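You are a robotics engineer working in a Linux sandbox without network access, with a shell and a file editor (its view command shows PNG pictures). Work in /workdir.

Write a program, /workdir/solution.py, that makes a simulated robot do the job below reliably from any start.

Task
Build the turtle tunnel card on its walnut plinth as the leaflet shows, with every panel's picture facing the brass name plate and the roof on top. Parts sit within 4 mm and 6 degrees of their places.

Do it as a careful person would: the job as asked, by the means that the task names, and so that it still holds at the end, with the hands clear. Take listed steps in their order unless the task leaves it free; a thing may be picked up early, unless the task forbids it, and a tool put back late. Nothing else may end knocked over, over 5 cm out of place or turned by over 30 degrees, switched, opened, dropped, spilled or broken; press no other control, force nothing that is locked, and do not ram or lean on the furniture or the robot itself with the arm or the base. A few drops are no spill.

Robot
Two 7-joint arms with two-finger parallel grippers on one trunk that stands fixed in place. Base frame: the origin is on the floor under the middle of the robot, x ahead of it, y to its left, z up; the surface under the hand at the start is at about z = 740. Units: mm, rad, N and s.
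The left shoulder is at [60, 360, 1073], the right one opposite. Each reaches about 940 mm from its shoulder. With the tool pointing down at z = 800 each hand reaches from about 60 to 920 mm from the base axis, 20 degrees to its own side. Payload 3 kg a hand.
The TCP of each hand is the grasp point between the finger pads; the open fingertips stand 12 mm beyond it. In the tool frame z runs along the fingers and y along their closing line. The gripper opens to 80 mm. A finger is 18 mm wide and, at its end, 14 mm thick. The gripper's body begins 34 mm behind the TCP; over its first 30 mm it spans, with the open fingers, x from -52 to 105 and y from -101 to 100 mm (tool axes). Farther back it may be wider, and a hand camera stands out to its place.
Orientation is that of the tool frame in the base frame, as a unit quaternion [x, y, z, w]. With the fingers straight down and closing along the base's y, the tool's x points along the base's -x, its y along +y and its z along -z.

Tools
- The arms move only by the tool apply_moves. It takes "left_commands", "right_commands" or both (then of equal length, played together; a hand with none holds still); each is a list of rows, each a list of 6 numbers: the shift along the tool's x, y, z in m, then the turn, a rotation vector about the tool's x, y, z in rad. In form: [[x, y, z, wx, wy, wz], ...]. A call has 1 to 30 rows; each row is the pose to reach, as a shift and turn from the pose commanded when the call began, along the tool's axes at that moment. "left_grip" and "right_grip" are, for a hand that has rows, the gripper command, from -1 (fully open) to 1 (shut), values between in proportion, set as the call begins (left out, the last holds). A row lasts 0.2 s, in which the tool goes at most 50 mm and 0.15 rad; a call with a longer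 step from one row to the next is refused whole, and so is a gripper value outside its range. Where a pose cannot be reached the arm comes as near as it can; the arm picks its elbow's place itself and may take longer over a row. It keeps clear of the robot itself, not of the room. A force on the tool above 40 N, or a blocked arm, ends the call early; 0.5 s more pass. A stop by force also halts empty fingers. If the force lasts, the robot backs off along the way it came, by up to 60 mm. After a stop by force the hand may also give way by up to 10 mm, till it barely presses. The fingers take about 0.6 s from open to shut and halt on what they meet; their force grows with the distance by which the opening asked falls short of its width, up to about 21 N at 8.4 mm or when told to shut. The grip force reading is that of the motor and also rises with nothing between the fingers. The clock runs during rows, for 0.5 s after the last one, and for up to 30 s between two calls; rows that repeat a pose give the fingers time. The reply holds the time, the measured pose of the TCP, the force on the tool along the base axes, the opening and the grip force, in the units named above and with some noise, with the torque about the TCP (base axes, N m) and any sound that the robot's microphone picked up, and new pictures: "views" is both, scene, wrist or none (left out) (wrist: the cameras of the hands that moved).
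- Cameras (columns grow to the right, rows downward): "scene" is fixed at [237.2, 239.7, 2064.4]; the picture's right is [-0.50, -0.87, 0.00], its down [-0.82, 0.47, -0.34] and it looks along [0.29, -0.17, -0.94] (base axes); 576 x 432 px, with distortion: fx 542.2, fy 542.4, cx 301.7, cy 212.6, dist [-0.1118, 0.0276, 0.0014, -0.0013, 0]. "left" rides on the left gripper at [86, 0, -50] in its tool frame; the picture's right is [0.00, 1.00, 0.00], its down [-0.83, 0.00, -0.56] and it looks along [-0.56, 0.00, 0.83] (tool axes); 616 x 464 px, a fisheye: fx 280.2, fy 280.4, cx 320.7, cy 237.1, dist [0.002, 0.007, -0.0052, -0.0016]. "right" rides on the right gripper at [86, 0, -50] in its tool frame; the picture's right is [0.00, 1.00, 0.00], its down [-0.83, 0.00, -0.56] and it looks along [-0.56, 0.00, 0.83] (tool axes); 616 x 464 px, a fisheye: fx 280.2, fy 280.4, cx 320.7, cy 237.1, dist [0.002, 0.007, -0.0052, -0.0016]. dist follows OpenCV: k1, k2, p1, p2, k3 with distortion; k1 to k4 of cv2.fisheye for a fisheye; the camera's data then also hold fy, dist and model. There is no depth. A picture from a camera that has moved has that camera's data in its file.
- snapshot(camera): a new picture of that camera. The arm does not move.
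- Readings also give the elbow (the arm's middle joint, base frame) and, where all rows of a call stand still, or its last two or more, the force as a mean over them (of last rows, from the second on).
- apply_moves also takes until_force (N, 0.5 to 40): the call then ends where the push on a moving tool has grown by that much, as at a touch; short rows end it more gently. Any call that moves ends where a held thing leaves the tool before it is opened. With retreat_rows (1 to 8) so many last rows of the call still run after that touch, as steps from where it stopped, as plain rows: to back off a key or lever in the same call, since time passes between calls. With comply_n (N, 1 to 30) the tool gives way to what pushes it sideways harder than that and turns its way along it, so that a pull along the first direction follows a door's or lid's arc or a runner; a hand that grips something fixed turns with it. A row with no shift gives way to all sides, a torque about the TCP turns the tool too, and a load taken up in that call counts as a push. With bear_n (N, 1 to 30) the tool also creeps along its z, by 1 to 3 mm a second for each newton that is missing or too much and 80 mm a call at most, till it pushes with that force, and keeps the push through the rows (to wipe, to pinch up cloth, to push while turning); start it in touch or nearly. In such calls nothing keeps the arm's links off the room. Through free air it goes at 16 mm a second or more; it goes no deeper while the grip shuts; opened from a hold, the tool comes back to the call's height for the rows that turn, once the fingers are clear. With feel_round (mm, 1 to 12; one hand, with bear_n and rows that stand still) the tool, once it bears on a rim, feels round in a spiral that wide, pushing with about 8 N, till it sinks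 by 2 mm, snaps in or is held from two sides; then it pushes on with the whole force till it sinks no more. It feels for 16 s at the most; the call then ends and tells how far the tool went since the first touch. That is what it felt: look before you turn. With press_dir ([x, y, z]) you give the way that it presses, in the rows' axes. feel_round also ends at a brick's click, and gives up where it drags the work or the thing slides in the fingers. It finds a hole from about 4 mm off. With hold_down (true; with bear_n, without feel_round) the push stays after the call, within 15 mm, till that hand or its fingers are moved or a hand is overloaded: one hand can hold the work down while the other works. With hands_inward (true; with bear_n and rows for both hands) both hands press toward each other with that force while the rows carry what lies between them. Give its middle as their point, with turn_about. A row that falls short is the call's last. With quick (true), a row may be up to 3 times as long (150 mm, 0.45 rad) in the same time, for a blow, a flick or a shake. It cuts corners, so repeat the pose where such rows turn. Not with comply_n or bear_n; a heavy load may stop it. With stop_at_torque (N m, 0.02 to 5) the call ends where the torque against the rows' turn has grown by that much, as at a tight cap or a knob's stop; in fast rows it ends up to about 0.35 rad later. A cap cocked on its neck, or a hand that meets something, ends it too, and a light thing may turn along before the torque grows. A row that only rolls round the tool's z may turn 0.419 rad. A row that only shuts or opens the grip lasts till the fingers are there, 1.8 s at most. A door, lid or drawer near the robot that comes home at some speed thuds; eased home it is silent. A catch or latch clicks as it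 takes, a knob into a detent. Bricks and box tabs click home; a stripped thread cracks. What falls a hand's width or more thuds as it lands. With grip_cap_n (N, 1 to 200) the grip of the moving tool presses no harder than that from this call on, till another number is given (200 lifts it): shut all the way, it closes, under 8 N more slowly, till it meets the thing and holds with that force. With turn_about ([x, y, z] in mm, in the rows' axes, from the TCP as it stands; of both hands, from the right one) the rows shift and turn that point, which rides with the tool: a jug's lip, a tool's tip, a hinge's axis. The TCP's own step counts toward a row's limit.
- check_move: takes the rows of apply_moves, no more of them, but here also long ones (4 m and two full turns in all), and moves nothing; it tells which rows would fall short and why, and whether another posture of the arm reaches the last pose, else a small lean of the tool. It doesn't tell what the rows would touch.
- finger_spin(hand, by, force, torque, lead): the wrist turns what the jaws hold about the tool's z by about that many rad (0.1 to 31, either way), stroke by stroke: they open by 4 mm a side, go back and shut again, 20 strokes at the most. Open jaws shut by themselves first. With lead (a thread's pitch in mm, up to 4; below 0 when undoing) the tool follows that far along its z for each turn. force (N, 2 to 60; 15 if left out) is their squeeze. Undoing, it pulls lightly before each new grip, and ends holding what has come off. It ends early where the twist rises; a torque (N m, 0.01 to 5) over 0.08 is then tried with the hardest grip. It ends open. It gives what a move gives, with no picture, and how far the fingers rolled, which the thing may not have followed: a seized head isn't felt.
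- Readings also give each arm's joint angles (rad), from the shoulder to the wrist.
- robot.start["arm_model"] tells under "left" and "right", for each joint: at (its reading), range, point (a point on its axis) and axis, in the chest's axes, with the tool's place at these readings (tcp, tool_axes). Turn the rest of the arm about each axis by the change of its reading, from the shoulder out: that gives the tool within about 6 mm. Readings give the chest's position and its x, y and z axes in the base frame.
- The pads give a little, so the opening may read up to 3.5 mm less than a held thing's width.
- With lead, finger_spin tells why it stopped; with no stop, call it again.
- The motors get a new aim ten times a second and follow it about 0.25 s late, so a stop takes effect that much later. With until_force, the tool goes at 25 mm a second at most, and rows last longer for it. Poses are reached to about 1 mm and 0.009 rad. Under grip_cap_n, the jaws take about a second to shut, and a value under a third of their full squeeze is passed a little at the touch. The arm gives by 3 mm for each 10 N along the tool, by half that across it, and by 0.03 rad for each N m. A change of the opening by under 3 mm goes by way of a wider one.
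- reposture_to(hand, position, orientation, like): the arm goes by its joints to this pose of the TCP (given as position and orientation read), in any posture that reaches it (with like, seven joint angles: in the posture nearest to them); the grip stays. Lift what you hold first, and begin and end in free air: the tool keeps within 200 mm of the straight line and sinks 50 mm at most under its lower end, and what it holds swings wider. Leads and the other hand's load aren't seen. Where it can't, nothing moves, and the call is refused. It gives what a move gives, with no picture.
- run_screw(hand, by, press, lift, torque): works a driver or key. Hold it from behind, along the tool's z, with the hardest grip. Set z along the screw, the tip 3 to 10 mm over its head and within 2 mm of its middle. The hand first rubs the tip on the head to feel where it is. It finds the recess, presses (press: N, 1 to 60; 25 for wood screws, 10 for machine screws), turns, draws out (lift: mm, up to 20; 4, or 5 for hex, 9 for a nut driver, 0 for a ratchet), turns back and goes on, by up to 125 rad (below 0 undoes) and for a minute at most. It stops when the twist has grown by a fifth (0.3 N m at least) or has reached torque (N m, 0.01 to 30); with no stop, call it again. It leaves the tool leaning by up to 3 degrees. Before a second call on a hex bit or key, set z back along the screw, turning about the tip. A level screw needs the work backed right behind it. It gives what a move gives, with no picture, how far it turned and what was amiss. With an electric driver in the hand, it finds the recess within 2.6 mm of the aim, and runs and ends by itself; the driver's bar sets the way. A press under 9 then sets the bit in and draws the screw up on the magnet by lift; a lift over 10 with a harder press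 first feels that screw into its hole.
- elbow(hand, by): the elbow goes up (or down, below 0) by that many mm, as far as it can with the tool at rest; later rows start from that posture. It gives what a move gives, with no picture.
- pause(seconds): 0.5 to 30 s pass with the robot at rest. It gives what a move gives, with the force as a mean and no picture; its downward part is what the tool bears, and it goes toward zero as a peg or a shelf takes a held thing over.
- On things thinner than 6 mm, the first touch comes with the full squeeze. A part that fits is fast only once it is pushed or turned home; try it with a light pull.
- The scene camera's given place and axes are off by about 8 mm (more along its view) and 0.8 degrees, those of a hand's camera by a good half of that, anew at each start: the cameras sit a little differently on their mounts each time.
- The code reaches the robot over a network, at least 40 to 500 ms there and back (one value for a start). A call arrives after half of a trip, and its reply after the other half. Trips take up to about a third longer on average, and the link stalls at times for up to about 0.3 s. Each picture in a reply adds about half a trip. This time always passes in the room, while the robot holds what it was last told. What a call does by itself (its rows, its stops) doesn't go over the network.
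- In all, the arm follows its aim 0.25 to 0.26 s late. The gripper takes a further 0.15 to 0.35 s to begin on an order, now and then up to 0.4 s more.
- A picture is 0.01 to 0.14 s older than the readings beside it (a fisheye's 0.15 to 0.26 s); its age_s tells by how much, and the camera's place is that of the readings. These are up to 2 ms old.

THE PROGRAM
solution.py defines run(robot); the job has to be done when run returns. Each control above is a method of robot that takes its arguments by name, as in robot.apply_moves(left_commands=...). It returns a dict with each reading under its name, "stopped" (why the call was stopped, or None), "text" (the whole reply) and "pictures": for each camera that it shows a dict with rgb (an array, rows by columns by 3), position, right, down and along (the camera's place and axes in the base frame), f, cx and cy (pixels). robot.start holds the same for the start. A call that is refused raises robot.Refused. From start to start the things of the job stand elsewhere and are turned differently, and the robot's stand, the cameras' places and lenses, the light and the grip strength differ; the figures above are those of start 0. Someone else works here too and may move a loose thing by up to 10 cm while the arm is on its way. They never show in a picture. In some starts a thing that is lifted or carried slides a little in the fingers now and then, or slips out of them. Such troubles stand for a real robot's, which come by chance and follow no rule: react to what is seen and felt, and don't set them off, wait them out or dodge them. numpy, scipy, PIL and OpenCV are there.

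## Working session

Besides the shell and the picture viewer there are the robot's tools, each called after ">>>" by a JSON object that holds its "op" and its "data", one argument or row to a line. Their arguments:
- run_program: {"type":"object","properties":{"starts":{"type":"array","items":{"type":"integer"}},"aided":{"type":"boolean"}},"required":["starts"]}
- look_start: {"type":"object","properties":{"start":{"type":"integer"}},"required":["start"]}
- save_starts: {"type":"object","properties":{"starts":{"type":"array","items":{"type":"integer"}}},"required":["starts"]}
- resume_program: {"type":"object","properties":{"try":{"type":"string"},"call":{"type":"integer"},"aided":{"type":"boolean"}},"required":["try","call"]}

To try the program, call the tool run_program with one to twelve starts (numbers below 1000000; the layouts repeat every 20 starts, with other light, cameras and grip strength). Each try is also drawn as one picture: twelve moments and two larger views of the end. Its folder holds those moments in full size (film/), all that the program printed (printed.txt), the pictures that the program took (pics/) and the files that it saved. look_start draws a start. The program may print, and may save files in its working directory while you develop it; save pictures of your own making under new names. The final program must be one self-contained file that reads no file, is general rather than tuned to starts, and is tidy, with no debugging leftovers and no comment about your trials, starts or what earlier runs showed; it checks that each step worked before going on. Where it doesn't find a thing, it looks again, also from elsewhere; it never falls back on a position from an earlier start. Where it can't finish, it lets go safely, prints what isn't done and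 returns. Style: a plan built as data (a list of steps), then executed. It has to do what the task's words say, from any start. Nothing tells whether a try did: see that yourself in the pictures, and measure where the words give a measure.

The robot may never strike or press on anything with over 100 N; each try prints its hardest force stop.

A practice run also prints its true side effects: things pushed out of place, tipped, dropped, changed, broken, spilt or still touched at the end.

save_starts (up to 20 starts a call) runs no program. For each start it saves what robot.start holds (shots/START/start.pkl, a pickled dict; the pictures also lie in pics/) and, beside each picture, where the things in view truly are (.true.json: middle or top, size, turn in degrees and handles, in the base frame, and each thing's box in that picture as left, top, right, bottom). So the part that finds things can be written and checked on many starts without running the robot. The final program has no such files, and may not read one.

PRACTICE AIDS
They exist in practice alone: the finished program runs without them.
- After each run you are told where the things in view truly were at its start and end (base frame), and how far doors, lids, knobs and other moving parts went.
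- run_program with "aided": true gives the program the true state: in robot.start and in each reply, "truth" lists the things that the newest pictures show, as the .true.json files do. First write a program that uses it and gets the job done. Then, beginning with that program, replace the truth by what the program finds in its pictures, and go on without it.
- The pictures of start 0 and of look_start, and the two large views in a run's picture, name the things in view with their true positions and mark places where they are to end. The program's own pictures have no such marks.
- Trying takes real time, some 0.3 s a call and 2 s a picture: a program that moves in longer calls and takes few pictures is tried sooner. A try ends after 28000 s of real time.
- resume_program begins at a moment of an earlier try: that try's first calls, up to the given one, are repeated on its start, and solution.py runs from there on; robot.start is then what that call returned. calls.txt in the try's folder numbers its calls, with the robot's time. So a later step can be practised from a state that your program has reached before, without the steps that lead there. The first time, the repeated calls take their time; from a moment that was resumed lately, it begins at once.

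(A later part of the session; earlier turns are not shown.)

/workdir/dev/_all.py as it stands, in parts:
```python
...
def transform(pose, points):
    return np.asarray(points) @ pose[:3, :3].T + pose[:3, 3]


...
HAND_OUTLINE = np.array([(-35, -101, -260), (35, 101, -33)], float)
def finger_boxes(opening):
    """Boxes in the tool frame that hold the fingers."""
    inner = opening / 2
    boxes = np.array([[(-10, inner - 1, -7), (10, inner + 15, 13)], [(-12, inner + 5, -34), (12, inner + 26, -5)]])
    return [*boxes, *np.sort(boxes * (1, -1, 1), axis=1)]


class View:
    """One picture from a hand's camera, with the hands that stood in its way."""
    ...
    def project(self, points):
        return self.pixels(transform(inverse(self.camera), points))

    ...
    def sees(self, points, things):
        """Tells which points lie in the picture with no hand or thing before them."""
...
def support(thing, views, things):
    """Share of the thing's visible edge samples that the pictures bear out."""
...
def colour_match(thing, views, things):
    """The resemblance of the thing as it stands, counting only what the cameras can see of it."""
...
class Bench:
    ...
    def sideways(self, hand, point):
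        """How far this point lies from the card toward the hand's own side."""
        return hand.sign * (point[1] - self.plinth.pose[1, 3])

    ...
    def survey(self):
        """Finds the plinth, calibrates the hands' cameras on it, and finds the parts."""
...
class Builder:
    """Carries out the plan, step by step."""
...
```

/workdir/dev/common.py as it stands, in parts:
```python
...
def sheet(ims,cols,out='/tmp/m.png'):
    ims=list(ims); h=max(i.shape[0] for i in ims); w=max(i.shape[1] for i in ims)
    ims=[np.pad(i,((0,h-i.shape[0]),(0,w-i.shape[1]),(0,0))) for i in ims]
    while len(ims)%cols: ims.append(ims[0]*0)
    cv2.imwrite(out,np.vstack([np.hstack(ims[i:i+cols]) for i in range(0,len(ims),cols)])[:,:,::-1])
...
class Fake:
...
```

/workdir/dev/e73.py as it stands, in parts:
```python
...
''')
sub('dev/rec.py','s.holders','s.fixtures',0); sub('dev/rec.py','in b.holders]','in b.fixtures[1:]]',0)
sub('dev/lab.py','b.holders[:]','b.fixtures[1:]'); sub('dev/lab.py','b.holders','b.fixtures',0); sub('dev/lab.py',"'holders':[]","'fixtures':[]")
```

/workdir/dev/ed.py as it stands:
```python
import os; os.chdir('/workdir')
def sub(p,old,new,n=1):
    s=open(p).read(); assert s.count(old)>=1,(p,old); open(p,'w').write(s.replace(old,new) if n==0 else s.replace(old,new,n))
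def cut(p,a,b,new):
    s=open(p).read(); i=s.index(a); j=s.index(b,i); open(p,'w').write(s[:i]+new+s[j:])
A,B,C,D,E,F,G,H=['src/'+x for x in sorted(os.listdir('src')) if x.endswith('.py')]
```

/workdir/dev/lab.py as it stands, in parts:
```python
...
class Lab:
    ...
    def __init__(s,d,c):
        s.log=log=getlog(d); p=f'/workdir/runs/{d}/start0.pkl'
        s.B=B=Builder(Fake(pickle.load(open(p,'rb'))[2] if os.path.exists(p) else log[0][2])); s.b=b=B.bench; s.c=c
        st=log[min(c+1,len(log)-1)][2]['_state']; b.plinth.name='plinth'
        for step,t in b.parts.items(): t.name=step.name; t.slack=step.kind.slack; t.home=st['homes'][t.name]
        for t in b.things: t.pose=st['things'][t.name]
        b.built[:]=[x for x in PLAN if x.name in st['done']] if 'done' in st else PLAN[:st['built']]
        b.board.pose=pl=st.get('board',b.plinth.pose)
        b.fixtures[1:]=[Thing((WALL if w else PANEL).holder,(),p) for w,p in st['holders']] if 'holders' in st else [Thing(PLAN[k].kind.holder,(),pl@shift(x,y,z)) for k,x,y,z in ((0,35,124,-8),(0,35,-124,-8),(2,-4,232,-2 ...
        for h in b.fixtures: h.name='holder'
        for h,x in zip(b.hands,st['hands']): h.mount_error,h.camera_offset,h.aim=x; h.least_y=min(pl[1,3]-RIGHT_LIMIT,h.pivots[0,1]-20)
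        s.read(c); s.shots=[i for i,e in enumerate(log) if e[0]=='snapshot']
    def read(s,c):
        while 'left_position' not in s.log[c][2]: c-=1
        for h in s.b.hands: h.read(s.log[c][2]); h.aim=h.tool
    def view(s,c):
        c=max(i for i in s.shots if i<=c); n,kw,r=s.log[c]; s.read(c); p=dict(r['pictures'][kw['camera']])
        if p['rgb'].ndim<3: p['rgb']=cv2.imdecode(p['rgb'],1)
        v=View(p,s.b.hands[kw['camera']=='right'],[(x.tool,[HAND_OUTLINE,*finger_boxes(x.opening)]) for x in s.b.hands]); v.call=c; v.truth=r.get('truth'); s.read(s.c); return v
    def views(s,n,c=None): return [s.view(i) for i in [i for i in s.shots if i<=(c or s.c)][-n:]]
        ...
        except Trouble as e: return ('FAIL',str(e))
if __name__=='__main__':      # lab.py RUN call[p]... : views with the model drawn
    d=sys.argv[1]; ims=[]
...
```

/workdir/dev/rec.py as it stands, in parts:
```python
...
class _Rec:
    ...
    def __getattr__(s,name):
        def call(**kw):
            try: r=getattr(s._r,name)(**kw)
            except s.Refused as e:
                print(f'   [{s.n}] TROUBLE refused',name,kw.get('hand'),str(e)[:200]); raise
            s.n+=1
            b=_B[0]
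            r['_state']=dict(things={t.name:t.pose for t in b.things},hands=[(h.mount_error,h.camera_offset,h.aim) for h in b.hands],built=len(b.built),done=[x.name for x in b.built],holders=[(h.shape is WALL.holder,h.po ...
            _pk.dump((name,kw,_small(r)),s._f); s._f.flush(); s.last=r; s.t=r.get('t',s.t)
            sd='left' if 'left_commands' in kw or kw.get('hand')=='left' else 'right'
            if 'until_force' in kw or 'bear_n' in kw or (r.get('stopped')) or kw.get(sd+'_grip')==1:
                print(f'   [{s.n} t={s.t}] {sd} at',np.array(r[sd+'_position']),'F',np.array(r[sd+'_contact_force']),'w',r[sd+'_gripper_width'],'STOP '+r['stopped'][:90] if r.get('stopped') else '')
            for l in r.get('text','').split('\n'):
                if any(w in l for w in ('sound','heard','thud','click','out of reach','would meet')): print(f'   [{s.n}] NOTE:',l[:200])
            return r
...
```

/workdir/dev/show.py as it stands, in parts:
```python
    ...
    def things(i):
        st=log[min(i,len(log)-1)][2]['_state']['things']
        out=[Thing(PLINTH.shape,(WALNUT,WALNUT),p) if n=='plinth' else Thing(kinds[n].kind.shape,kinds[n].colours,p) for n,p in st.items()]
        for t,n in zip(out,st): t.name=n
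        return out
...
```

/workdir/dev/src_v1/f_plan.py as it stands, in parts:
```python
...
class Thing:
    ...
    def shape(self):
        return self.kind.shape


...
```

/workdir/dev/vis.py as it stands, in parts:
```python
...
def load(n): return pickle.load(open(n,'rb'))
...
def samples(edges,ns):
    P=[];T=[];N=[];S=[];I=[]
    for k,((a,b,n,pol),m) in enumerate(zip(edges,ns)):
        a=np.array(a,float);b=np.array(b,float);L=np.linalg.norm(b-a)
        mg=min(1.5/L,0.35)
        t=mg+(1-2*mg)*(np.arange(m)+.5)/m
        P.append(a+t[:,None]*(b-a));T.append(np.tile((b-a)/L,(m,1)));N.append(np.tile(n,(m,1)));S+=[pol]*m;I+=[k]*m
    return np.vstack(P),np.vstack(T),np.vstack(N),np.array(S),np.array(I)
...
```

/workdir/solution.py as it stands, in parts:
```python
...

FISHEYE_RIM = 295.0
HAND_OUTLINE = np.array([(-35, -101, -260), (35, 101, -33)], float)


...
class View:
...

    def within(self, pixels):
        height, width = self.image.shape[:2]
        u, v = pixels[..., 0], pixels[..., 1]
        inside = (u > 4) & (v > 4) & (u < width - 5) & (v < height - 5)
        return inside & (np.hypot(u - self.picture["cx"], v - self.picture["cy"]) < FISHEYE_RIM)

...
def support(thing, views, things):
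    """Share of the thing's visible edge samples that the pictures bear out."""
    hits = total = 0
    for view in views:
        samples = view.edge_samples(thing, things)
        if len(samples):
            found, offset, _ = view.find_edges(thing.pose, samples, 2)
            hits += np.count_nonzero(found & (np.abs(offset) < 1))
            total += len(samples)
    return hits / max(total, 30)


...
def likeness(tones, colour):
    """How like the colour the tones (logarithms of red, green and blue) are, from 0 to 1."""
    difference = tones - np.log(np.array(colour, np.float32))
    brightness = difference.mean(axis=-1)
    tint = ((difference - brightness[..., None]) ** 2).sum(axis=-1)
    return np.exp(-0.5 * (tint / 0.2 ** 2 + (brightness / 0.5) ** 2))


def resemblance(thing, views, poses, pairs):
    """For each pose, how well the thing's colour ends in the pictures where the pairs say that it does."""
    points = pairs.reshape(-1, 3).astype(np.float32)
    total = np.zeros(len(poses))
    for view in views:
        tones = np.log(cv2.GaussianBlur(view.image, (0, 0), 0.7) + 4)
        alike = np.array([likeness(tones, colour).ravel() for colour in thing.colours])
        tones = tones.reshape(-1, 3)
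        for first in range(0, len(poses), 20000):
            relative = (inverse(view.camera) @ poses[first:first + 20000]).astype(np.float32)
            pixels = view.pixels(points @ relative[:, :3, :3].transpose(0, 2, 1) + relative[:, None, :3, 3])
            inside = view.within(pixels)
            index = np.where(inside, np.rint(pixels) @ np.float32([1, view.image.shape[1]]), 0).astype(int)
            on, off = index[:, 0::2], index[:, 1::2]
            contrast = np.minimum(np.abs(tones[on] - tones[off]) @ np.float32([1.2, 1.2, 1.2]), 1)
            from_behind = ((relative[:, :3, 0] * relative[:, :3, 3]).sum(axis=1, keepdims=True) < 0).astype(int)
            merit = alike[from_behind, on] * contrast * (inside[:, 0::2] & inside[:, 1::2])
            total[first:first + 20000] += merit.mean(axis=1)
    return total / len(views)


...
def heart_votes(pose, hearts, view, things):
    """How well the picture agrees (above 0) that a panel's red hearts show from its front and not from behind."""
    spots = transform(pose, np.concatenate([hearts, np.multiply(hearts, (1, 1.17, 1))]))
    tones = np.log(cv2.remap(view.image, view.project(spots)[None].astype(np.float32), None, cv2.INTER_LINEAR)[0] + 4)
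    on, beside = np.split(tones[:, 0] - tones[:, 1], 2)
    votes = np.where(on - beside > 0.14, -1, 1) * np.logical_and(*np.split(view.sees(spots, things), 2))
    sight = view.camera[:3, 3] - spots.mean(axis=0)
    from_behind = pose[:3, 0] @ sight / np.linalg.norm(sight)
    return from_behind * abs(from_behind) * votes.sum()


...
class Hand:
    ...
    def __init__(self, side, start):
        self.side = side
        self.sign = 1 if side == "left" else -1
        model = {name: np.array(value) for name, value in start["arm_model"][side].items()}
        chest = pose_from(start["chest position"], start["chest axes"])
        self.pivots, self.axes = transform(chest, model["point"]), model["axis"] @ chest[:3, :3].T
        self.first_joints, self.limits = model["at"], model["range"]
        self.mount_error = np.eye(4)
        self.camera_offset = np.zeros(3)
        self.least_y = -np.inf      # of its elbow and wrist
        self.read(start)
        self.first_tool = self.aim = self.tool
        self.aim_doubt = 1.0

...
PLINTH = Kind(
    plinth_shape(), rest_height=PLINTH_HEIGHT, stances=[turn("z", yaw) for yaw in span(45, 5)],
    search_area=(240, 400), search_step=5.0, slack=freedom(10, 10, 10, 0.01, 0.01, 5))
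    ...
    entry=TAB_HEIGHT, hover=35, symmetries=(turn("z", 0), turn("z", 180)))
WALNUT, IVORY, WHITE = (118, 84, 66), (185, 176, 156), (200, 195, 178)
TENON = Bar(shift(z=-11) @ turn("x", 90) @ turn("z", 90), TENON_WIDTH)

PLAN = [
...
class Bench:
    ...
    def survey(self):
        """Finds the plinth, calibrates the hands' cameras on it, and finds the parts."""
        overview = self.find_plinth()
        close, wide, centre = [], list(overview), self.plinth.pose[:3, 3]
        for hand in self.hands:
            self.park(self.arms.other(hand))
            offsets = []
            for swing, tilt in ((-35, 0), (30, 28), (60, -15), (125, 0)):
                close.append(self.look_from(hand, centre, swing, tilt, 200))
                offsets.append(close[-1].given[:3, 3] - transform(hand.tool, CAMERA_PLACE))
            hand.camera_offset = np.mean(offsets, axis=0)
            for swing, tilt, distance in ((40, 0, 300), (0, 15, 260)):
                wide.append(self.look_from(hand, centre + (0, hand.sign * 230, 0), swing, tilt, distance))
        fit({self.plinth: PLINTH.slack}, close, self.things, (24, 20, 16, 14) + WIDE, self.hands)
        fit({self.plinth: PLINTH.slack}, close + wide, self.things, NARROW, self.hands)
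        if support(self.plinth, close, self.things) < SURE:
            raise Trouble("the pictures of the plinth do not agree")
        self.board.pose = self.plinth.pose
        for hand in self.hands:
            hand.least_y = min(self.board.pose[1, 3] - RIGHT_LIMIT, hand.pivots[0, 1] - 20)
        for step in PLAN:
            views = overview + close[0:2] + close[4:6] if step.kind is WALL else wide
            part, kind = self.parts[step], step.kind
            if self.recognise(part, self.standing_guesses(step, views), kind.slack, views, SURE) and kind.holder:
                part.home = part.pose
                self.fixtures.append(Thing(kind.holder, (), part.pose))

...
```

>>> {"op": "run_program", "data": {
  "starts": [115,116,117,118,119,120]
}}

```text
start 115: the program ran to its end; ended at 882 s after 451 calls; force stops 0; side effects: none; picture: runs/074_start115/film.png
truly, at the start (base frame, mm): grooved side wall middle [772.0, 54.0, 805.0], turned -90.0 degrees; grooved side wall middle [772.0, -194.0, 805.0], turned 90.0 degrees; cream window panel middle [820.0, -302.0, 791.0], turned -90.0 degrees; pink coral panel middle [639.0, 162.0, 791.0], turned -90.0 degrees; green turtle panel middle [820.0, 162.0, 791.0], turned -90.0 degrees; teal wave panel middle [750.0, -302.0, 791.0], turned -90.0 degrees; blue bubble panel middle [730.0, 162.0, 791.0], turned -90.0 degrees; walnut roof middle [590.0, -342.0, 763.0], turned -57.0 degrees; walnut plinth middle [730.0, -70.0, 763.0], turned -90.0 degrees; tunnel card board middle [727.0, -70.0, 752.0], turned -90.0 degrees
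truly, at the end (base frame, mm): grooved side wall middle [740.0, -13.0, 813.0], turned -90.0 degrees; grooved side wall middle [740.0, -126.0, 813.0], turned 90.0 degrees; cream window panel middle [705.0, -70.0, 815.0], turned -90.0 degrees; pink coral panel middle [723.0, -70.0, 815.0], turned -90.0 degrees; green turtle panel middle [740.0, -69.0, 815.0], turned -90.0 degrees; teal wave panel middle [758.0, -69.0, 815.0], turned -90.0 degrees; walnut roof middle [740.0, -69.0, 870.0], turned -90.0 degrees
teal wave panel: a move was stopped: stopped in row 8 (right hand): the held thing left the tool; the commanded pose is now the measured one.
teal wave panel: the fingers did not get hold of the part.
teal wave panel: the other hand cannot take the part over.
teal wave panel: the fingers did not get hold of the part.

start 116: the program ran to its end; ended at 544 s after 352 calls; force stops 0; side effects: none; picture: runs/074_start116/film.png
truly, at the start (base frame, mm): grooved side wall middle [722.0, 104.0, 805.0], turned -90.0 degrees; grooved side wall middle [722.0, -144.0, 805.0], turned 90.0 degrees; cream window panel middle [770.0, -252.0, 791.0], turned -90.0 degrees; pink coral panel middle [589.0, 212.0, 791.0], turned -90.0 degrees; green turtle panel middle [770.0, 212.0, 791.0], turned -90.0 degrees; teal wave panel middle [700.0, -252.0, 791.0], turned -90.0 degrees; blue bubble panel middle [680.0, 212.0, 791.0], turned -90.0 degrees; walnut roof middle [587.0, -310.0, 764.0], turned -161.0 degrees; walnut plinth middle [680.0, -20.0, 763.0], turned -90.0 degrees; tunnel card board middle [677.0, -20.0, 752.0], turned -90.0 degrees
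truly, at the end (base frame, mm): grooved side wall middle [690.0, 37.0, 813.0], turned -90.0 degrees; grooved side wall middle [690.0, -76.0, 813.0], turned 90.0 degrees; cream window panel middle [654.0, -21.0, 815.0], turned -90.0 degrees; pink coral panel middle [672.0, -21.0, 815.0], turned -90.0 degrees; green turtle panel middle [690.0, -19.0, 815.0], turned -90.0 degrees; teal wave panel middle [708.0, -20.0, 815.0], turned -90.0 degrees; walnut roof middle [690.0, -20.0, 870.0], turned -90.0 degrees
teal wave panel: a move was stopped: stopped in row 15 (right hand): the held thing left the tool; the commanded pose is now the measured one.
pink coral panel: a move was stopped: stopped in row 7 (left hand): the held thing left the tool; the commanded pose is now the measured one.

start 117: the program ran to its end; ended at 1634 s after 460 calls; force stops 0; side effects: none; picture: runs/074_start117/film.png
truly, at the start (base frame, mm): grooved side wall middle [672.0, 154.0, 805.0], turned -90.0 degrees; grooved side wall middle [672.0, -94.0, 805.0], turned 90.0 degrees; cream window panel middle [720.0, -202.0, 791.0], turned -90.0 degrees; pink coral panel middle [539.0, 262.0, 791.0], turned -90.0 degrees; green turtle panel middle [720.0, 262.0, 791.0], turned -90.0 degrees; teal wave panel middle [650.0, -202.0, 791.0], turned -90.0 degrees; blue bubble panel middle [630.0, 262.0, 791.0], turned -90.0 degrees; walnut roof middle [581.0, -211.0, 764.0], turned 87.0 degrees; walnut plinth middle [629.0, 30.0, 763.0], turned -90.0 degrees; tunnel card board middle [627.0, 30.0, 752.0], turned -90.0 degrees; tunnel card leaflet middle [892.0, 30.0, 873.0], turned -90.0 degrees
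truly, at the end (base frame, mm): grooved side wall middle [637.0, 87.0, 813.0], turned -90.0 degrees; grooved side wall middle [637.0, -26.0, 813.0], turned 90.0 degrees; cream window panel middle [720.0, -202.0, 791.0], turned -90.0 degrees; pink coral panel middle [539.0, 262.0, 791.0], turned -90.0 degrees; green turtle panel middle [720.0, 262.0, 791.0], turned -90.0 degrees; teal wave panel middle [650.0, -202.0, 791.0], turned -90.0 degrees; blue bubble panel middle [630.0, 262.0, 791.0], turned -90.0 degrees; walnut roof middle [581.0, -211.0, 764.0], turned 87.0 degrees
left wall: the part is not where it was.
blue bubble panel: the part is not to be seen.
blue bubble panel: the part is not to be seen.
blue bubble panel: the part is not to be seen.
blue bubble panel: the part is not to be seen.
blue bubble panel: the part is not to be seen.
blue bubble panel: the part is not to be seen.
blue bubble panel: the part is not to be seen.
blue bubble panel: the part is not to be seen.
Stopped, as the blue bubble panel could not be placed. Not in place: blue bubble panel, teal wave panel, green turtle panel, pink coral panel, cream window panel, roof.

start 118: the program ran to its end; ended at 424 s after 257 calls; force stops 0; side effects: none; picture: runs/074_start118/film.png
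truly, at the start (base frame, mm): grooved side wall middle [672.0, 154.0, 805.0], turned -90.0 degrees; grooved side wall middle [672.0, -94.0, 805.0], turned 90.0 degrees; cream window panel middle [719.0, -202.0, 791.0], turned -90.0 degrees; pink coral panel middle [540.0, 262.0, 791.0], turned -90.0 degrees; green turtle panel middle [720.0, 262.0, 791.0], turned -90.0 degrees; teal wave panel middle [650.0, -202.0, 791.0], turned -90.0 degrees; blue bubble panel middle [630.0, 262.0, 791.0], turned -90.0 degrees; walnut roof middle [523.0, -211.0, 764.0], turned 91.0 degrees; walnut plinth middle [629.0, 30.0, 763.0], turned -90.0 degrees; tunnel card board middle [627.0, 30.0, 752.0], turned -90.0 degrees; tunnel card leaflet middle [892.0, 30.0, 873.0], turned -90.0 degrees
truly, at the end (base frame, mm): grooved side wall middle [639.0, 87.0, 813.0], turned -90.0 degrees; grooved side wall middle [639.0, -27.0, 813.0], turned 90.0 degrees; cream window panel middle [603.0, 30.0, 815.0], turned -90.0 degrees; pink coral panel middle [621.0, 29.0, 815.0], turned -90.0 degrees; green turtle panel middle [639.0, 31.0, 815.0], turned -90.0 degrees; teal wave panel middle [657.0, 30.0, 815.0], turned -90.0 degrees; walnut roof middle [639.0, 29.0, 871.0], turned 90.0 degrees

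start 119: the program ran to its end; ended at 426 s after 257 calls; force stops 0; side effects: none; picture: runs/074_start119/film.png
truly, at the start (base frame, mm): grooved side wall middle [672.0, 104.0, 805.0], turned -90.0 degrees; grooved side wall middle [672.0, -144.0, 805.0], turned 90.0 degrees; cream window panel middle [720.0, -252.0, 791.0], turned -90.0 degrees; pink coral panel middle [539.0, 212.0, 791.0], turned -90.0 degrees; green turtle panel middle [720.0, 212.0, 791.0], turned -90.0 degrees; teal wave panel middle [650.0, -252.0, 791.0], turned -90.0 degrees; blue bubble panel middle [630.0, 212.0, 791.0], turned -90.0 degrees; walnut roof middle [512.0, -202.0, 764.0], turned -18.0 degrees; walnut plinth middle [630.0, -20.0, 763.0], turned -90.0 degrees; tunnel card board middle [627.0, -20.0, 752.0], turned -90.0 degrees; tunnel card leaflet middle [892.0, -20.0, 873.0], turned -90.0 degrees
truly, at the end (base frame, mm): grooved side wall middle [640.0, 37.0, 813.0], turned -90.0 degrees; grooved side wall middle [640.0, -76.0, 813.0], turned 90.0 degrees; cream window panel middle [604.0, -20.0, 815.0], turned -90.0 degrees; pink coral panel middle [622.0, -19.0, 815.0], turned -90.0 degrees; green turtle panel middle [640.0, -19.0, 815.0], turned -90.0 degrees; teal wave panel middle [658.0, -20.0, 815.0], turned -90.0 degrees; walnut roof middle [640.0, -19.0, 870.0], turned -91.0 degrees

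start 120: the program ran to its end; ended at 390 s after 262 calls; force stops 0; side effects: none; picture: runs/074_start120/film.png
truly, at the start (base frame, mm): grooved side wall middle [672.0, 154.0, 805.0], turned -90.0 degrees; grooved side wall middle [672.0, -94.0, 805.0], turned 90.0 degrees; cream window panel middle [720.0, -202.0, 791.0], turned -90.0 degrees; pink coral panel middle [539.0, 262.0, 791.0], turned -90.0 degrees; green turtle panel middle [720.0, 262.0, 791.0], turned -90.0 degrees; teal wave panel middle [650.0, -202.0, 791.0], turned -90.0 degrees; blue bubble panel middle [630.0, 262.0, 791.0], turned -90.0 degrees; walnut roof middle [519.0, -270.0, 764.0], turned -101.0 degrees; walnut plinth middle [629.0, 30.0, 763.0], turned -90.0 degrees; tunnel card board middle [627.0, 30.0, 752.0], turned -90.0 degrees; tunnel card leaflet middle [892.0, 30.0, 873.0], turned -90.0 degrees
truly, at the end (base frame, mm): grooved side wall middle [637.0, 87.0, 813.0], turned -90.0 degrees; grooved side wall middle [637.0, -26.0, 813.0], turned 90.0 degrees; cream window panel middle [601.0, 30.0, 815.0], turned -90.0 degrees; pink coral panel middle [619.0, 30.0, 815.0], turned -90.0 degrees; green turtle panel middle [638.0, 29.0, 815.0], turned -90.0 degrees; teal wave panel middle [656.0, 31.0, 815.0], turned -90.0 degrees; walnut roof middle [637.0, 30.0, 870.0], turned -90.0 degrees
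```

```bash
cd /workdir; for d in runs/073_* runs/074_*; do echo "$d: $(cat $d/printed.txt | cut -c1-200)"; done; ls runs/073_start109; ls runs/073_start109/pics | tail -24 | tr '\n' ' '; tail -3 runs/073_start109/calls.txt | cut -c1-200
```

```text
runs/073_start109: 
runs/073_start110: 
runs/073_start111: 
runs/073_start112: 
runs/073_start113: 
runs/073_start114: 
runs/074_start115: teal wave panel: a move was stopped: stopped in row 8 (right hand): the held thing left the tool; the commanded pose is now the measured one.
teal wave panel: the fingers did not get hold of the part.
teal wave panel: the other hand cannot take the part over.
teal wave panel: the fingers did not get hold of the part.
runs/074_start116: teal wave panel: a move was stopped: stopped in row 15 (right hand): the held thing left the tool; the commanded pose is now the measured one.
pink coral panel: a move was stopped: stopped in row 7 (left hand): the held thing left the tool; the commanded pose is now the measured one.
runs/074_start117: left wall: the part is not where it was.
blue bubble panel: the part is not to be seen.
blue bubble panel: the part is not to be seen.
blue bubble panel: the part is not to be seen.
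blue bubble panel: the part is not to be seen.
blue bubble panel: the part is not to be seen.
blue bubble panel: the part is not to be seen.
blue bubble panel: the part is not to be seen.
blue bubble panel: the part is not to be seen.
Stopped, as the blue bubble panel could not be placed. Not in place: blue bubble panel, teal wave panel, green turtle panel, pink coral panel, cream window panel, roof.
runs/074_start118: 
runs/074_start119: 
runs/074_start120: 
calls.txt
film
film.png
pics
printed.txt
solution.py
254_left.json 254_left.png 255_right.json 255_right.png 264_left.json 264_left.png 265_right.json 265_right.png 267_right.json 267_right.png 270_right.json 270_right.png 277_left.json 277_left.png 278_right.json 278_right.png 280_left.json 280_left.png 281_right.json 281_right.png 289_left.json 289_left.png 290_right.json 290_right.png 255 405.4 s reposture_to
256 407.3 s reposture_to
257 408.9 s reposture_to
```

```bash
cd /workdir; ls runs/074_start117/pics/*.png | head -40 | xargs -n1 basename | tr '\n' ' '; cat runs/074_start117/pics/$(ls runs/074_start117/pics | grep json | sed -n 6p); echo; cat dev/t65.py; cd dev; python - <<'EOF'
from common import *
fs=sorted(glob.glob('/workdir/runs/074_start117/pics/*.png')); fs=[f for f in fs if '000_' not in f]
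f2=sorted(glob.glob('/workdir/runs/074_start118/pics/*.png')); f2=[f for f in f2 if '000_' not in f]
sheet([cv2.imread(f)[::-1,::-1,::-1] for f in (fs[0],fs[7],fs[1],f2[0],f2[7],f2[1])],3)
EOF
```

```text
000_left.png 000_right.png 000_scene.png 003_left.png 004_right.png 009_left.png 011_left.png 015_left.png 018_left.png 020_left.png 023_left.png 028_right.png 030_right.png 034_right.png 037_right.png 039_right.png 042_right.png 046_left.png 054_left.png 063_left.png 068_right.png 073_left.png 075_left.png 078_left.png 080_left.png 083_left.png 085_left.png 087_left.png 090_left.png 094_right.png 096_right.png 098_right.png 101_right.png 104_left.png 111_left.png 118_left.png 119_right.png 121_left.png 122_right.png 127_left.png {"position": [542.7, -36.8, 958.4], "right": [-0.5705, 0.8213, 0.0031], "down": [0.6795, 0.4699, 0.5635], "along": [0.4614, 0.3235, -0.8262], "f": 280.2, "cx": 320.7, "cy": 237.1, "fy": 280.4, "dist": [0.002, 0.007, -0.0052, -0.0016], "model": "fisheye", "age_s": 0.202}
# replay of the survey
from lab import *
class Replay:
    Refused=KeyError
    def __init__(s,log): s.log=log; s.start=log[0][2]; s.shots=iter([i for i,e in enumerate(log) if e[0]=='snapshot'])
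for d in sys.argv[1:]:
    log=getlog(d); R=Replay(log); B=Builder(R); b=B.bench; b.go=lambda *a:None
    def look(hand):
        i=next(R.shots); j=i
        while 'left_position' not in log[j][2]: j-=1
        for h in b.hands: h.read(log[j][2])
        p=dict(log[i][2]['pictures'][hand.side]); p['rgb']=cv2.imdecode(p['rgb'],1)
        return View(p,hand,[(x.tool,[HAND_OUTLINE,*finger_boxes(x.opening)]) for x in b.hands])
    B.arms.look=look; out=[]; rec=b.recognise
    def r(part,g,sl,views,*a):
        ok=rec(part,g,sl,views,*a); out.append('%.2f/%.2f'%(support(part,views,b.things),colour_match(part,views,b.things)) if ok else 'NONE'); return ok
    b.recognise=r; b.survey()
    print(d,*out,[pv(inverse(b.plinth.pose)@b.parts[s].pose)[[0,1,5]].round() for s in PLAN[:2]])
```

View /tmp/m.png

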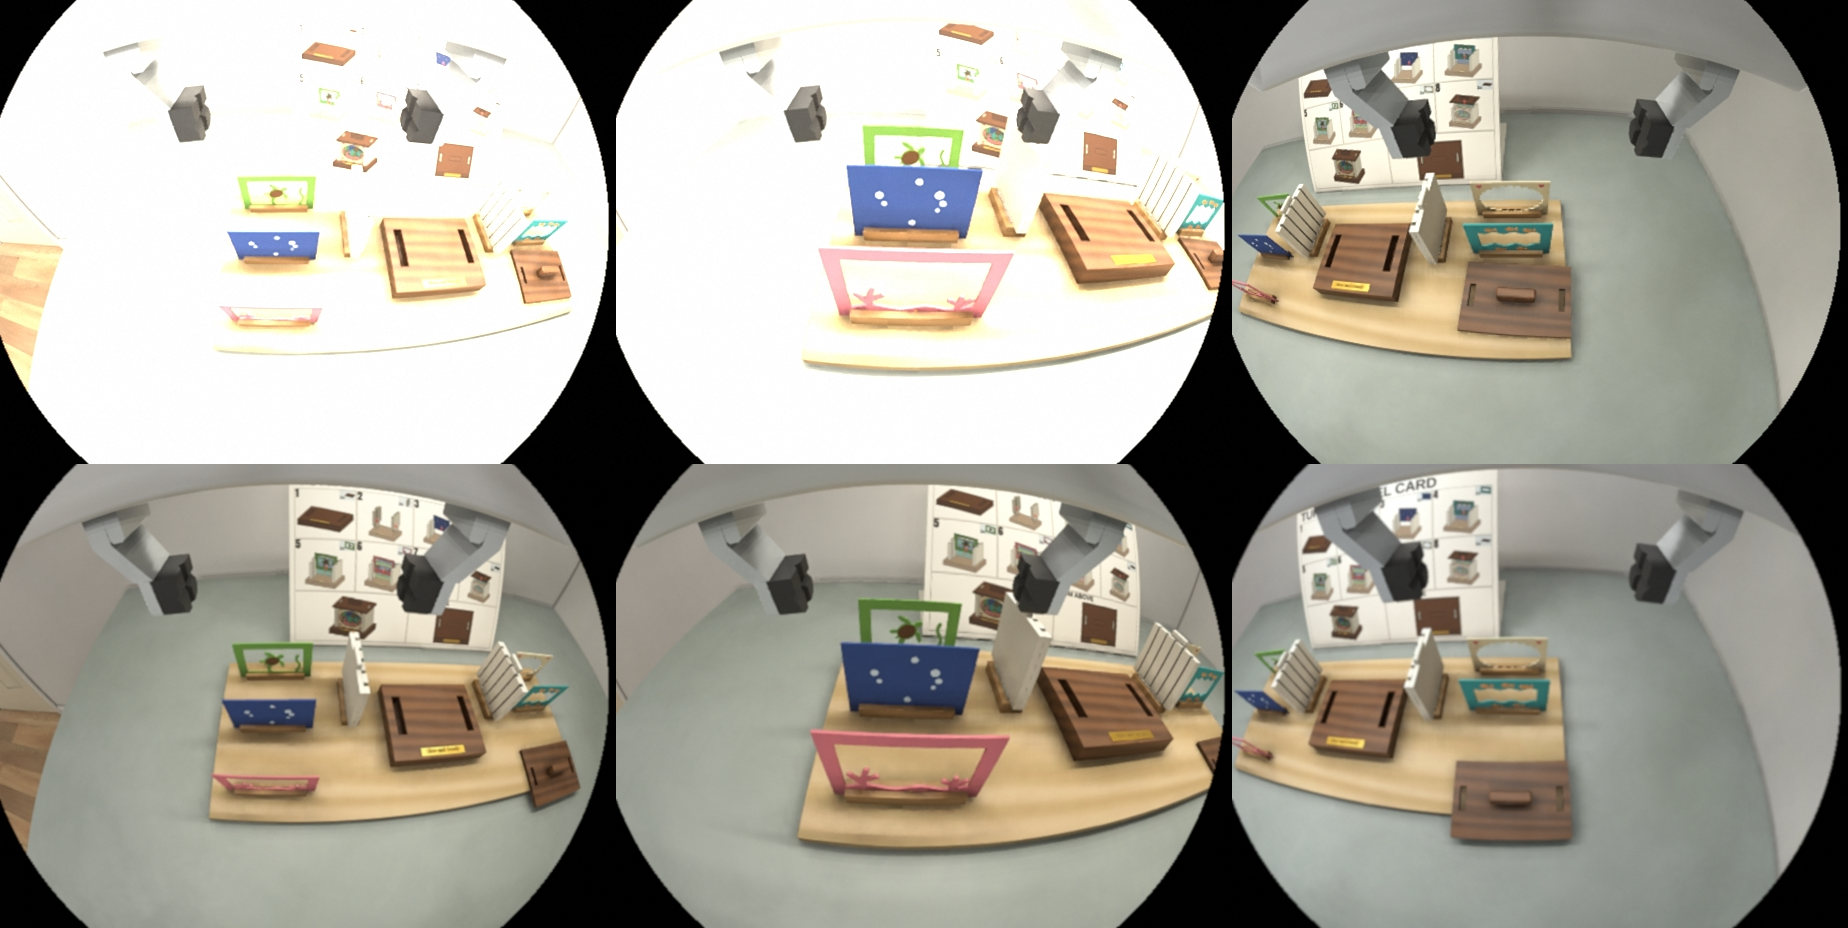

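```bash
cd /workdir/dev; python - <<'EOF'
from common import *
import os
m=np.zeros((464,616),np.uint8); cv2.circle(m,(320,237),285,1,-1); m=m>0
for side in('left','right'):
    fs=sorted(glob.glob(f'/workdir/runs/074_start117/pics/*{side}.png'))
    print(side,[(os.path.basename(f)[:3],int(np.median(cv2.imread(f)[m]))) for f in fs[:6]+fs[6::12]])
out={}
for f in sorted(glob.glob('/workdir/runs/*/pics/000_left.png')+glob.glob('/workdir/shots/*/pics/000_left.png')):
    k=f.split('/')[3].split('start')[-1]
    if k not in out: out[k]=[int(np.median(cv2.imread(f.replace('left',s))[m])) for s in('left','right')]
print(len(out),out)
sheet([cv2.imread(f'/workdir/runs/074_start117/pics/000_{s}.png')[:,:,::-1] for s in('left','right','scene')],3)
EOF
ls /workdir/shots | wc -l
```

```text
left [('000', 255), ('003', 255), ('009', 254), ('011', 254), ('015', 254), ('018', 254), ('020', 255), ('090', 255), ('184', 255), ('248', 254), ('298', 254), ('359', 255), ('419', 254), ('467', 254)]
right [('000', 156), ('004', 155), ('028', 153), ('030', 155), ('034', 149), ('037', 153), ('039', 140), ('148', 130), ('241', 151), ('354', 158), ('452', 139)]
52 {'103': [177, 150], '104': [157, 123], '105': [153, 119], '30': [148, 124], '31': [152, 149], '32': [145, 129], '33': [162, 139], '34': [166, 145], '35': [147, 150], '36': [156, 158], '37': [149, 130], '39': [167, 134], '41': [161, 115], '43': [144, 142], '106': [150, 145], '107': [150, 127], '108': [153, 149], '44': [163, 128], '45': [135, 145], '46': [131, 117], '109': [156, 155], '110': [161, 135], '111': [147, 134], '112': [166, 147], '113': [153, 148], '114': [152, 149], '115': [163, 137], '116': [172, 129], '117': [255, 156], '118': [147, 140], '119': [161, 141], '120': [140, 189], '0': [154, 145], '1': [140, 140], '10': [147, 137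], '11': [153, 127], '12': [151, 146], '13': [143, 145], '14': [152, 138], '15': [130, 127], '16': [165, 139], '17': [171, 162], '18': [146, 138], '19': [152, 144], '2': [153, 126], '3': [164, 180], '4': [141, 139], '5': [156, 129], '6': [152, 143], '7': [164, 141], '8': [158, 154], '9': [146, 112]}
20
```

View /tmp/m.png

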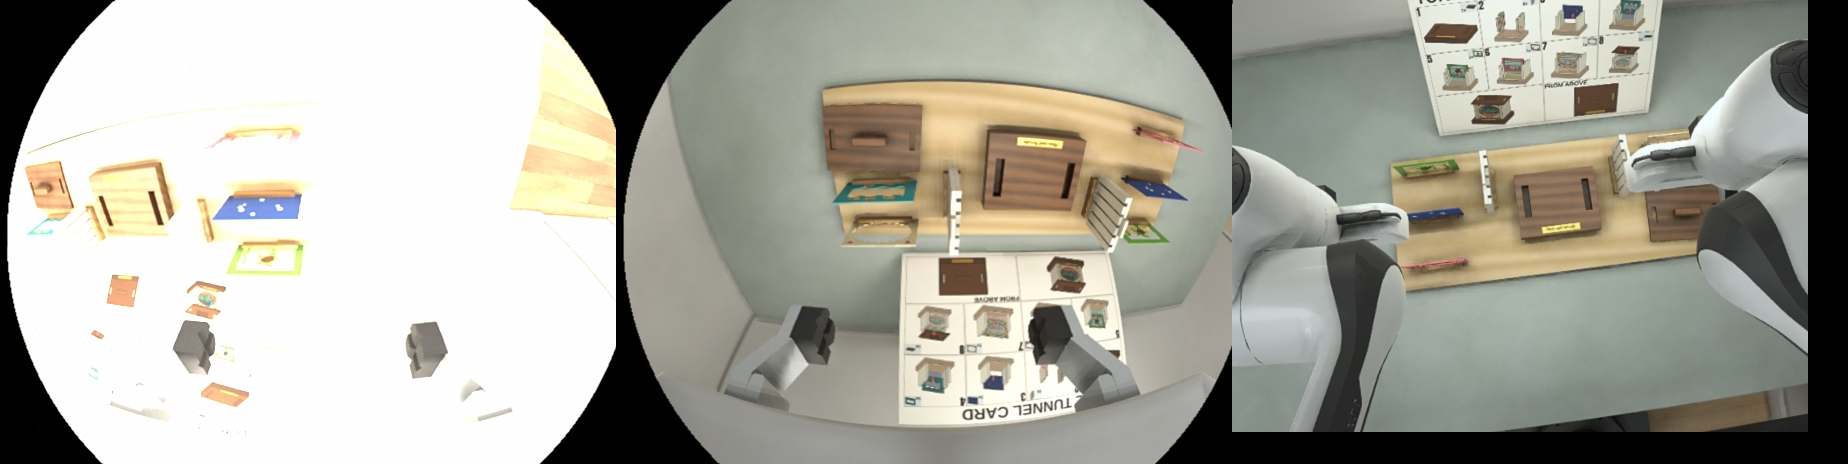

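>>> {"op": "save_starts", "data": {
  "starts": [1000,1001,1002,1003,1004,1005,1006,1007,1008,1009,1010,1011,1012,1013,1014,1015,1016,1017,1018,1019]
}}

```text
shots/1000: start.pkl, pics/000_scene.true.json, pics/000_right.true.json, pics/000_left.true.json
shots/1001: start.pkl, pics/000_scene.true.json, pics/000_right.true.json, pics/000_left.true.json
shots/1002: start.pkl, pics/000_scene.true.json, pics/000_right.true.json, pics/000_left.true.json
shots/1003: start.pkl, pics/000_scene.true.json, pics/000_right.true.json, pics/000_left.true.json
shots/1004: start.pkl, pics/000_scene.true.json, pics/000_right.true.json, pics/000_left.true.json
shots/1005: start.pkl, pics/000_scene.true.json, pics/000_right.true.json, pics/000_left.true.json
shots/1006: start.pkl, pics/000_scene.true.json, pics/000_right.true.json, pics/000_left.true.json
shots/1007: start.pkl, pics/000_scene.true.json, pics/000_right.true.json, pics/000_left.true.json
shots/1008: start.pkl, pics/000_scene.true.json, pics/000_right.true.json, pics/000_left.true.json
shots/1009: start.pkl, pics/000_scene.true.json, pics/000_right.true.json, pics/000_left.true.json
shots/1010: start.pkl, pics/000_scene.true.json, pics/000_right.true.json, pics/000_left.true.json
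shots/1011: start.pkl, pics/000_scene.true.json, pics/000_right.true.json, pics/000_left.true.json
shots/1012: start.pkl, pics/000_scene.true.json, pics/000_right.true.json, pics/000_left.true.json
shots/1013: start.pkl, pics/000_scene.true.json, pics/000_right.true.json, pics/000_left.true.json
shots/1014: start.pkl, pics/000_scene.true.json, pics/000_right.true.json, pics/000_left.true.json
shots/1015: start.pkl, pics/000_scene.true.json, pics/000_right.true.json, pics/000_left.true.json
shots/1016: start.pkl, pics/000_scene.true.json, pics/000_right.true.json, pics/000_left.true.json
shots/1017: start.pkl, pics/000_scene.true.json, pics/000_right.true.json, pics/000_left.true.json
shots/1018: start.pkl, pics/000_scene.true.json, pics/000_right.true.json, pics/000_left.true.json
shots/1019: start.pkl, pics/000_scene.true.json, pics/000_right.true.json, pics/000_left.true.json
```

```bash
cd /workdir/dev; cat > t70.py <<'EOF'
from common import *
m=np.zeros((464,616),np.uint8); cv2.circle(m,(320,237),285,1,-1); m=m>0
for k in range(int(sys.argv[1]),int(sys.argv[2])):
    print(k,*[int(np.median(cv2.imread(f'/workdir/shots/{k}/pics/000_{s}.png')[m])) for s in('left','right')],end=' | ')
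EOF
python t70.py 1000 1020
```

```text
1000 158 130 | 1001 140 129 | 1002 173 134 | 1003 156 122 | 1004 142 142 | 1005 139 105 | 1006 178 153 | 1007 154 115 | 1008 127 132 | 1009 156 133 | 1010 157 134 | 1011 160 131 | 1012 157 165 | 1013 165 128 | 1014 141 131 | 1015 190 160 | 1016 154 142 | 1017 139 135 | 1018 157 141 | 1019 141 155 | 
```

```bash
cd /workdir/dev; cat > t71.py <<'EOF'
# replay of the survey from a run's pictures
from lab import *
import json
start=pickle.load(open('/workdir/shots/0/start.pkl','rb'))
def replay(d):
    fs=[f for f in sorted(glob.glob(f'/workdir/runs/{d}/pics/*.png')) if '000_' not in f]; it=iter(fs)
    B=Builder(Fake(start)); b=B.bench; views=[]
    def go(hand,end): hand.tool=hand.aim=end
    def look(hand):
        f=next(it); p=json.load(open(f[:-3]+'json')); p['rgb']=cv2.imread(f)[:,:,::-1].copy(); assert hand.side in f
        views.append(View(p,hand,[(x.tool,[HAND_OUTLINE,*finger_boxes(x.opening)]) for x in b.hands])); return views[-1]
    b.go=go; B.arms.look=look; out=[]; rec=b.recognise
    def r(part,g,sl,views,*a):
        ok=rec(part,g,sl,views,*a); out.append('%.2f/%.2f'%(support(part,views,b.things),colour_match(part,views,b.things)) if ok else 'NONE'); return ok
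    b.recognise=r; b.survey(); return b,views,out
if __name__=='__main__':
  for d in sys.argv[1:]:
    b,vs,out=replay(d); rs=[]
    for h,sl in zip(b.hands,(slice(2,8),slice(8,14))):
        for t in b.things[:-1]:
            if t.pose is None or (t is not b.plinth and b.sideways(h,t.centre)<0): continue
            x=[]
            for v in (vs[sl][:4] if t is b.plinth else vs[sl][4:]):
                sp=transform(t.pose,t.shape.pairs[:,0]); sp=sp[v.sees(sp,[o for o in b.things if o is not t])]
                if len(sp): x+=list(cv2.remap(v.image,v.project(sp)[None].astype(np.float32),None,cv2.INTER_LINEAR)[0]/t.colours[0])
            rs.append('%.2f'%np.median(x))
        rs.append('|')
    print(d[-3:],*out,'|',*rs,flush=True)
EOF
(timeout 500 python t71.py 074_start117 074_start120 074_start116 073_start112 067_start103 > /tmp/a.txt 2>&1 &) ; timeout 500 python t71.py 072_start46 070_start41 073_start109 073_start111 067_start105; sleep 5; cat /tmp/a.txt
```

```text
t46 0.93/0.48 0.92/0.52 0.97/0.52 0.95/0.58 0.98/0.69 0.89/0.39 0.90/0.55 0.89/0.71 | 0.93 0.67 0.75 0.79 0.84 | 0.94 0.62 0.72 0.80 |
t41 0.94/0.50 0.90/0.54 0.95/0.61 0.98/0.58 0.99/0.80 0.93/0.46 0.89/0.51 0.91/0.80 | 1.01 0.81 0.93 0.94 1.00 | 0.87 0.57 0.70 0.74 |
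109 0.92/0.51 0.94/0.53 0.96/0.66 0.96/0.63 0.99/0.78 0.88/0.43 0.91/0.57 0.86/0.72 | 1.10 0.79 0.94 0.97 1.02 | 1.04 0.68 0.83 0.87 |
111 0.89/0.49 0.92/0.53 0.97/0.59 0.97/0.61 0.98/0.77 0.88/0.44 0.90/0.57 0.86/0.81 | 1.15 0.78 0.93 0.97 1.03 | 1.02 0.69 0.85 0.90 |
105 0.89/0.48 0.91/0.53 0.97/0.60 0.95/0.63 0.99/0.79 0.81/0.43 0.91/0.53 0.85/0.80 | 1.03 0.86 1.00 1.04 1.06 | 0.93 0.65 0.80 0.79 |
117 0.78/0.38 0.77/0.28 NONE 0.94/0.60 NONE NONE 0.77/0.53 0.87/0.49 | 2.42 1.45 | 1.20 0.77 0.86 0.93 |
120 0.96/0.52 0.93/0.53 0.95/0.60 0.96/0.66 0.99/0.77 0.89/0.47 0.93/0.60 0.86/0.79 | 1.03 0.75 0.83 0.90 0.91 | 1.29 0.87 1.11 1.14 |
116 0.95/0.51 0.93/0.54 0.97/0.72 0.95/0.64 0.99/0.84 0.94/0.50 0.89/0.51 0.86/0.81 | 1.09 0.84 0.98 1.01 1.06 | 1.04 0.67 0.84 0.89 |
112 0.91/0.48 0.93/0.50 0.96/0.51 0.96/0.57 0.98/0.67 0.82/0.42 0.88/0.58 0.83/0.80 | 1.27 1.02 1.15 1.27 1.15 | 1.15 0.82 0.91 0.95 |
103 0.89/0.51 0.89/0.50 0.98/0.61 0.95/0.68 0.99/0.77 0.89/0.47 0.90/0.55 0.89/0.82 | 1.17 0.87 1.03 1.08 1.05 | 1.09 0.72 0.81 0.85 |
```

```bash
cd /workdir/dev; cat > e76.py <<'EOF'
from ed import *
sub(E,'''        self.camera_offset = np.zeros(3)
''','''        self.camera_offset = np.zeros(3)
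        self.exposure = 1.0         # how much brighter than usual its camera shows things
''')
sub(D,'''        alike = np.array([likeness(tones, colour).ravel() for colour in thing.colours])
''','''        colours = np.minimum(np.multiply(thing.colours, view.hand.exposure), 255)
        alike = np.array([likeness(tones, colour).ravel() for colour in colours])
''')
sub(D,'''np.log(cv2.remap(view.image, view.project(spots)[None].astype(np.float32), None, cv2.INTER_LINEAR)[0] + 4)''','''np.log(view.colours_at(spots) + 4)''')
sub(C,'''    def within(self, pixels):''','''    def colours_at(self, points):
        return cv2.remap(self.image, self.project(points)[None].astype(np.float32), None, cv2.INTER_LINEAR)[0]

    def within(self, pixels):''')
sub(C,'''    """Share of the thing's visible edge samples that the pictures bear out."""''','''    """Share of the thing's visible edge samples that the pictures bear out, save where they are burnt out."""''')
sub(C,'''            hits += np.count_nonzero(found & (np.abs(offset) < 1))
            total += len(samples)
''','''            legible = view.colours_at(transform(thing.pose, samples[:, :3])).min(axis=1) < BURNT_OUT
            hits += np.count_nonzero(legible & found & (np.abs(offset) < 1))
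            total += np.count_nonzero(legible)
''')
sub(C,'''FISHEYE_RIM = 295.0
''','''FISHEYE_RIM = 295.0
BURNT_OUT = 248
''')
sub(F,'''WALNUT, IVORY, WHITE = (118, 84, 66), (185, 176, 156), (200, 195, 178)
''','''WALNUT, IVORY, WHITE = (118, 84, 66), (185, 176, 156), (200, 195, 178)
PLINTH_TOP = (130, 92, 73)
''')
sub(G,'''        self.board.pose = self.plinth.pose
        for hand in self.hands:
''','''        self.board.pose = self.plinth.pose
        top = transform(self.plinth.pose, PLINTH.shape.pairs[:, 0])
        for hand in self.hands:
            hand.exposure = np.median([view.colours_at(top) / PLINTH_TOP for view in close if view.hand is hand])
''')
sub('dev/rec.py','''hands=[(h.mount_error,h.camera_offset,h.aim) for h in b.hands],''','''hands=[(h.mount_error,h.camera_offset,h.aim) for h in b.hands],exposures=[h.exposure for h in b.hands],''')
sub('dev/lab.py','''        s.read(c); s.shots=''','''        for h,x in zip(b.hands,st.get('exposures',(1,1))): h.exposure=x
        s.read(c); s.shots=''')
EOF
python e76.py; (timeout 500 python t71.py 074_start117 074_start120 073_start112 > /tmp/a.txt 2>&1 &) ; timeout 500 python t71.py 072_start46 070_start41 073_start109; sleep 5; cat /tmp/a.txt; cd ..; cat src/*.py dev/rec.py > solution.py
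```

```text
t46 0.93/0.49 0.92/0.52 0.97/0.55 0.95/0.62 0.99/0.69 0.89/0.41 0.90/0.59 0.89/0.72 | 0.93 0.67 0.75 0.79 0.84 | 0.94 0.62 0.72 0.80 |
t41 0.94/0.53 0.91/0.55 0.95/0.61 0.97/0.67 0.99/0.78 0.92/0.46 0.89/0.58 0.91/0.84 | 1.01 0.81 0.93 0.94 1.00 | 0.87 0.57 0.69 0.74 |
109 0.92/0.52 0.94/0.53 0.96/0.67 0.96/0.65 0.99/0.78 0.88/0.43 0.91/0.59 0.86/0.72 | 1.10 0.79 0.94 0.97 1.02 | 1.04 0.68 0.83 0.87 |
117 0.90/0.39 0.91/0.31 0.96/0.56 0.94/0.63 0.89/0.71 NONE 0.90/0.52 0.87/0.70 | 2.42 1.45 2.14 2.16 | 1.20 0.78 0.86 0.93 |
120 0.96/0.50 0.93/0.53 0.95/0.62 0.96/0.69 0.99/0.78 0.89/0.47 0.93/0.59 0.86/0.83 | 1.03 0.75 0.83 0.90 0.91 | 1.29 0.87 1.11 1.14 |
112 0.91/0.49 0.93/0.51 0.96/0.55 0.96/0.57 0.98/0.74 0.82/0.44 0.88/0.58 0.83/0.81 | 1.27 1.02 1.15 1.27 1.15 | 1.15 0.82 0.91 0.95 |
```

>>> {"op": "run_program", "data": {
  "starts": [117,115],
  "aided": true
}}

```text
start 117: the program ran to its end; ended at 1351 s after 410 calls; force stops 0; side effects: none; picture: runs/076_start117/film.png
truly, at the start (base frame, mm): grooved side wall middle [672.0, 154.0, 805.0], turned -90.0 degrees; grooved side wall middle [672.0, -94.0, 805.0], turned 90.0 degrees; cream window panel middle [720.0, -202.0, 791.0], turned -90.0 degrees; pink coral panel middle [539.0, 262.0, 791.0], turned -90.0 degrees; green turtle panel middle [720.0, 262.0, 791.0], turned -90.0 degrees; teal wave panel middle [650.0, -202.0, 791.0], turned -90.0 degrees; blue bubble panel middle [630.0, 262.0, 791.0], turned -90.0 degrees; walnut roof middle [581.0, -211.0, 764.0], turned 87.0 degrees; walnut plinth middle [629.0, 30.0, 763.0], turned -90.0 degrees; tunnel card board middle [627.0, 30.0, 752.0], turned -90.0 degrees; tunnel card leaflet middle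 [892.0, 30.0, 873.0], turned -90.0 degrees
truly, at the end (base frame, mm): grooved side wall middle [637.0, 87.0, 813.0], turned -90.0 degrees; grooved side wall middle [637.0, -26.0, 813.0], turned 90.0 degrees; cream window panel middle [720.0, -202.0, 791.0], turned -90.0 degrees; pink coral panel middle [539.0, 262.0, 791.0], turned -90.0 degrees; green turtle panel middle [720.0, 262.0, 791.0], turned -90.0 degrees; teal wave panel middle [650.0, -202.0, 791.0], turned -90.0 degrees; blue bubble panel middle [590.0, 263.0, 758.0], turned -91.0 degrees; walnut roof middle [581.0, -211.0, 764.0], turned 87.0 degrees
[106] TROUBLE the part or the card is not as it should be
[150] TROUBLE the part or the card is not as it should be
[206] TROUBLE the part is not to be seen
[247] TROUBLE the part is not to be seen
[287] TROUBLE the part is not to be seen
[326] TROUBLE the part is not to be seen
[365] TROUBLE the part is not to be seen
[406] TROUBLE the part is not to be seen
[410] TROUBLE the blue bubble panel could not be placed
Stopped, as the blue bubble panel could not be placed. Not in place: blue bubble panel, te

start 115: the program ran to its end; ended at 450 s after 259 calls; force stops 0; side effects: none; picture: runs/076_start115/film.png
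truly, at the start (base frame, mm): grooved side wall middle [772.0, 54.0, 805.0], turned -90.0 degrees; grooved side wall middle [772.0, -194.0, 805.0], turned 90.0 degrees; cream window panel middle [820.0, -302.0, 791.0], turned -90.0 degrees; pink coral panel middle [639.0, 162.0, 791.0], turned -90.0 degrees; green turtle panel middle [820.0, 162.0, 791.0], turned -90.0 degrees; teal wave panel middle [750.0, -302.0, 791.0], turned -90.0 degrees; blue bubble panel middle [730.0, 162.0, 791.0], turned -90.0 degrees; walnut roof middle [590.0, -342.0, 763.0], turned -57.0 degrees; walnut plinth middle [730.0, -70.0, 763.0], turned -90.0 degrees; tunnel card board middle [727.0, -70.0, 752.0], turned -90.0 degrees
truly, at the end (base frame, mm): grooved side wall middle [739.0, -13.0, 813.0], turned -90.0 degrees; grooved side wall middle [737.0, -126.0, 813.0], turned 90.0 degrees; cream window panel middle [702.0, -68.0, 815.0], turned -90.0 degrees; pink coral panel middle [720.0, -71.0, 815.0], turned -91.0 degrees; green turtle panel middle [738.0, -71.0, 815.0], turned -91.0 degrees; teal wave panel middle [756.0, -70.0, 815.0], turned -91.0 degrees; walnut roof middle [738.0, -69.0, 870.0], turned -91.0 degrees
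```

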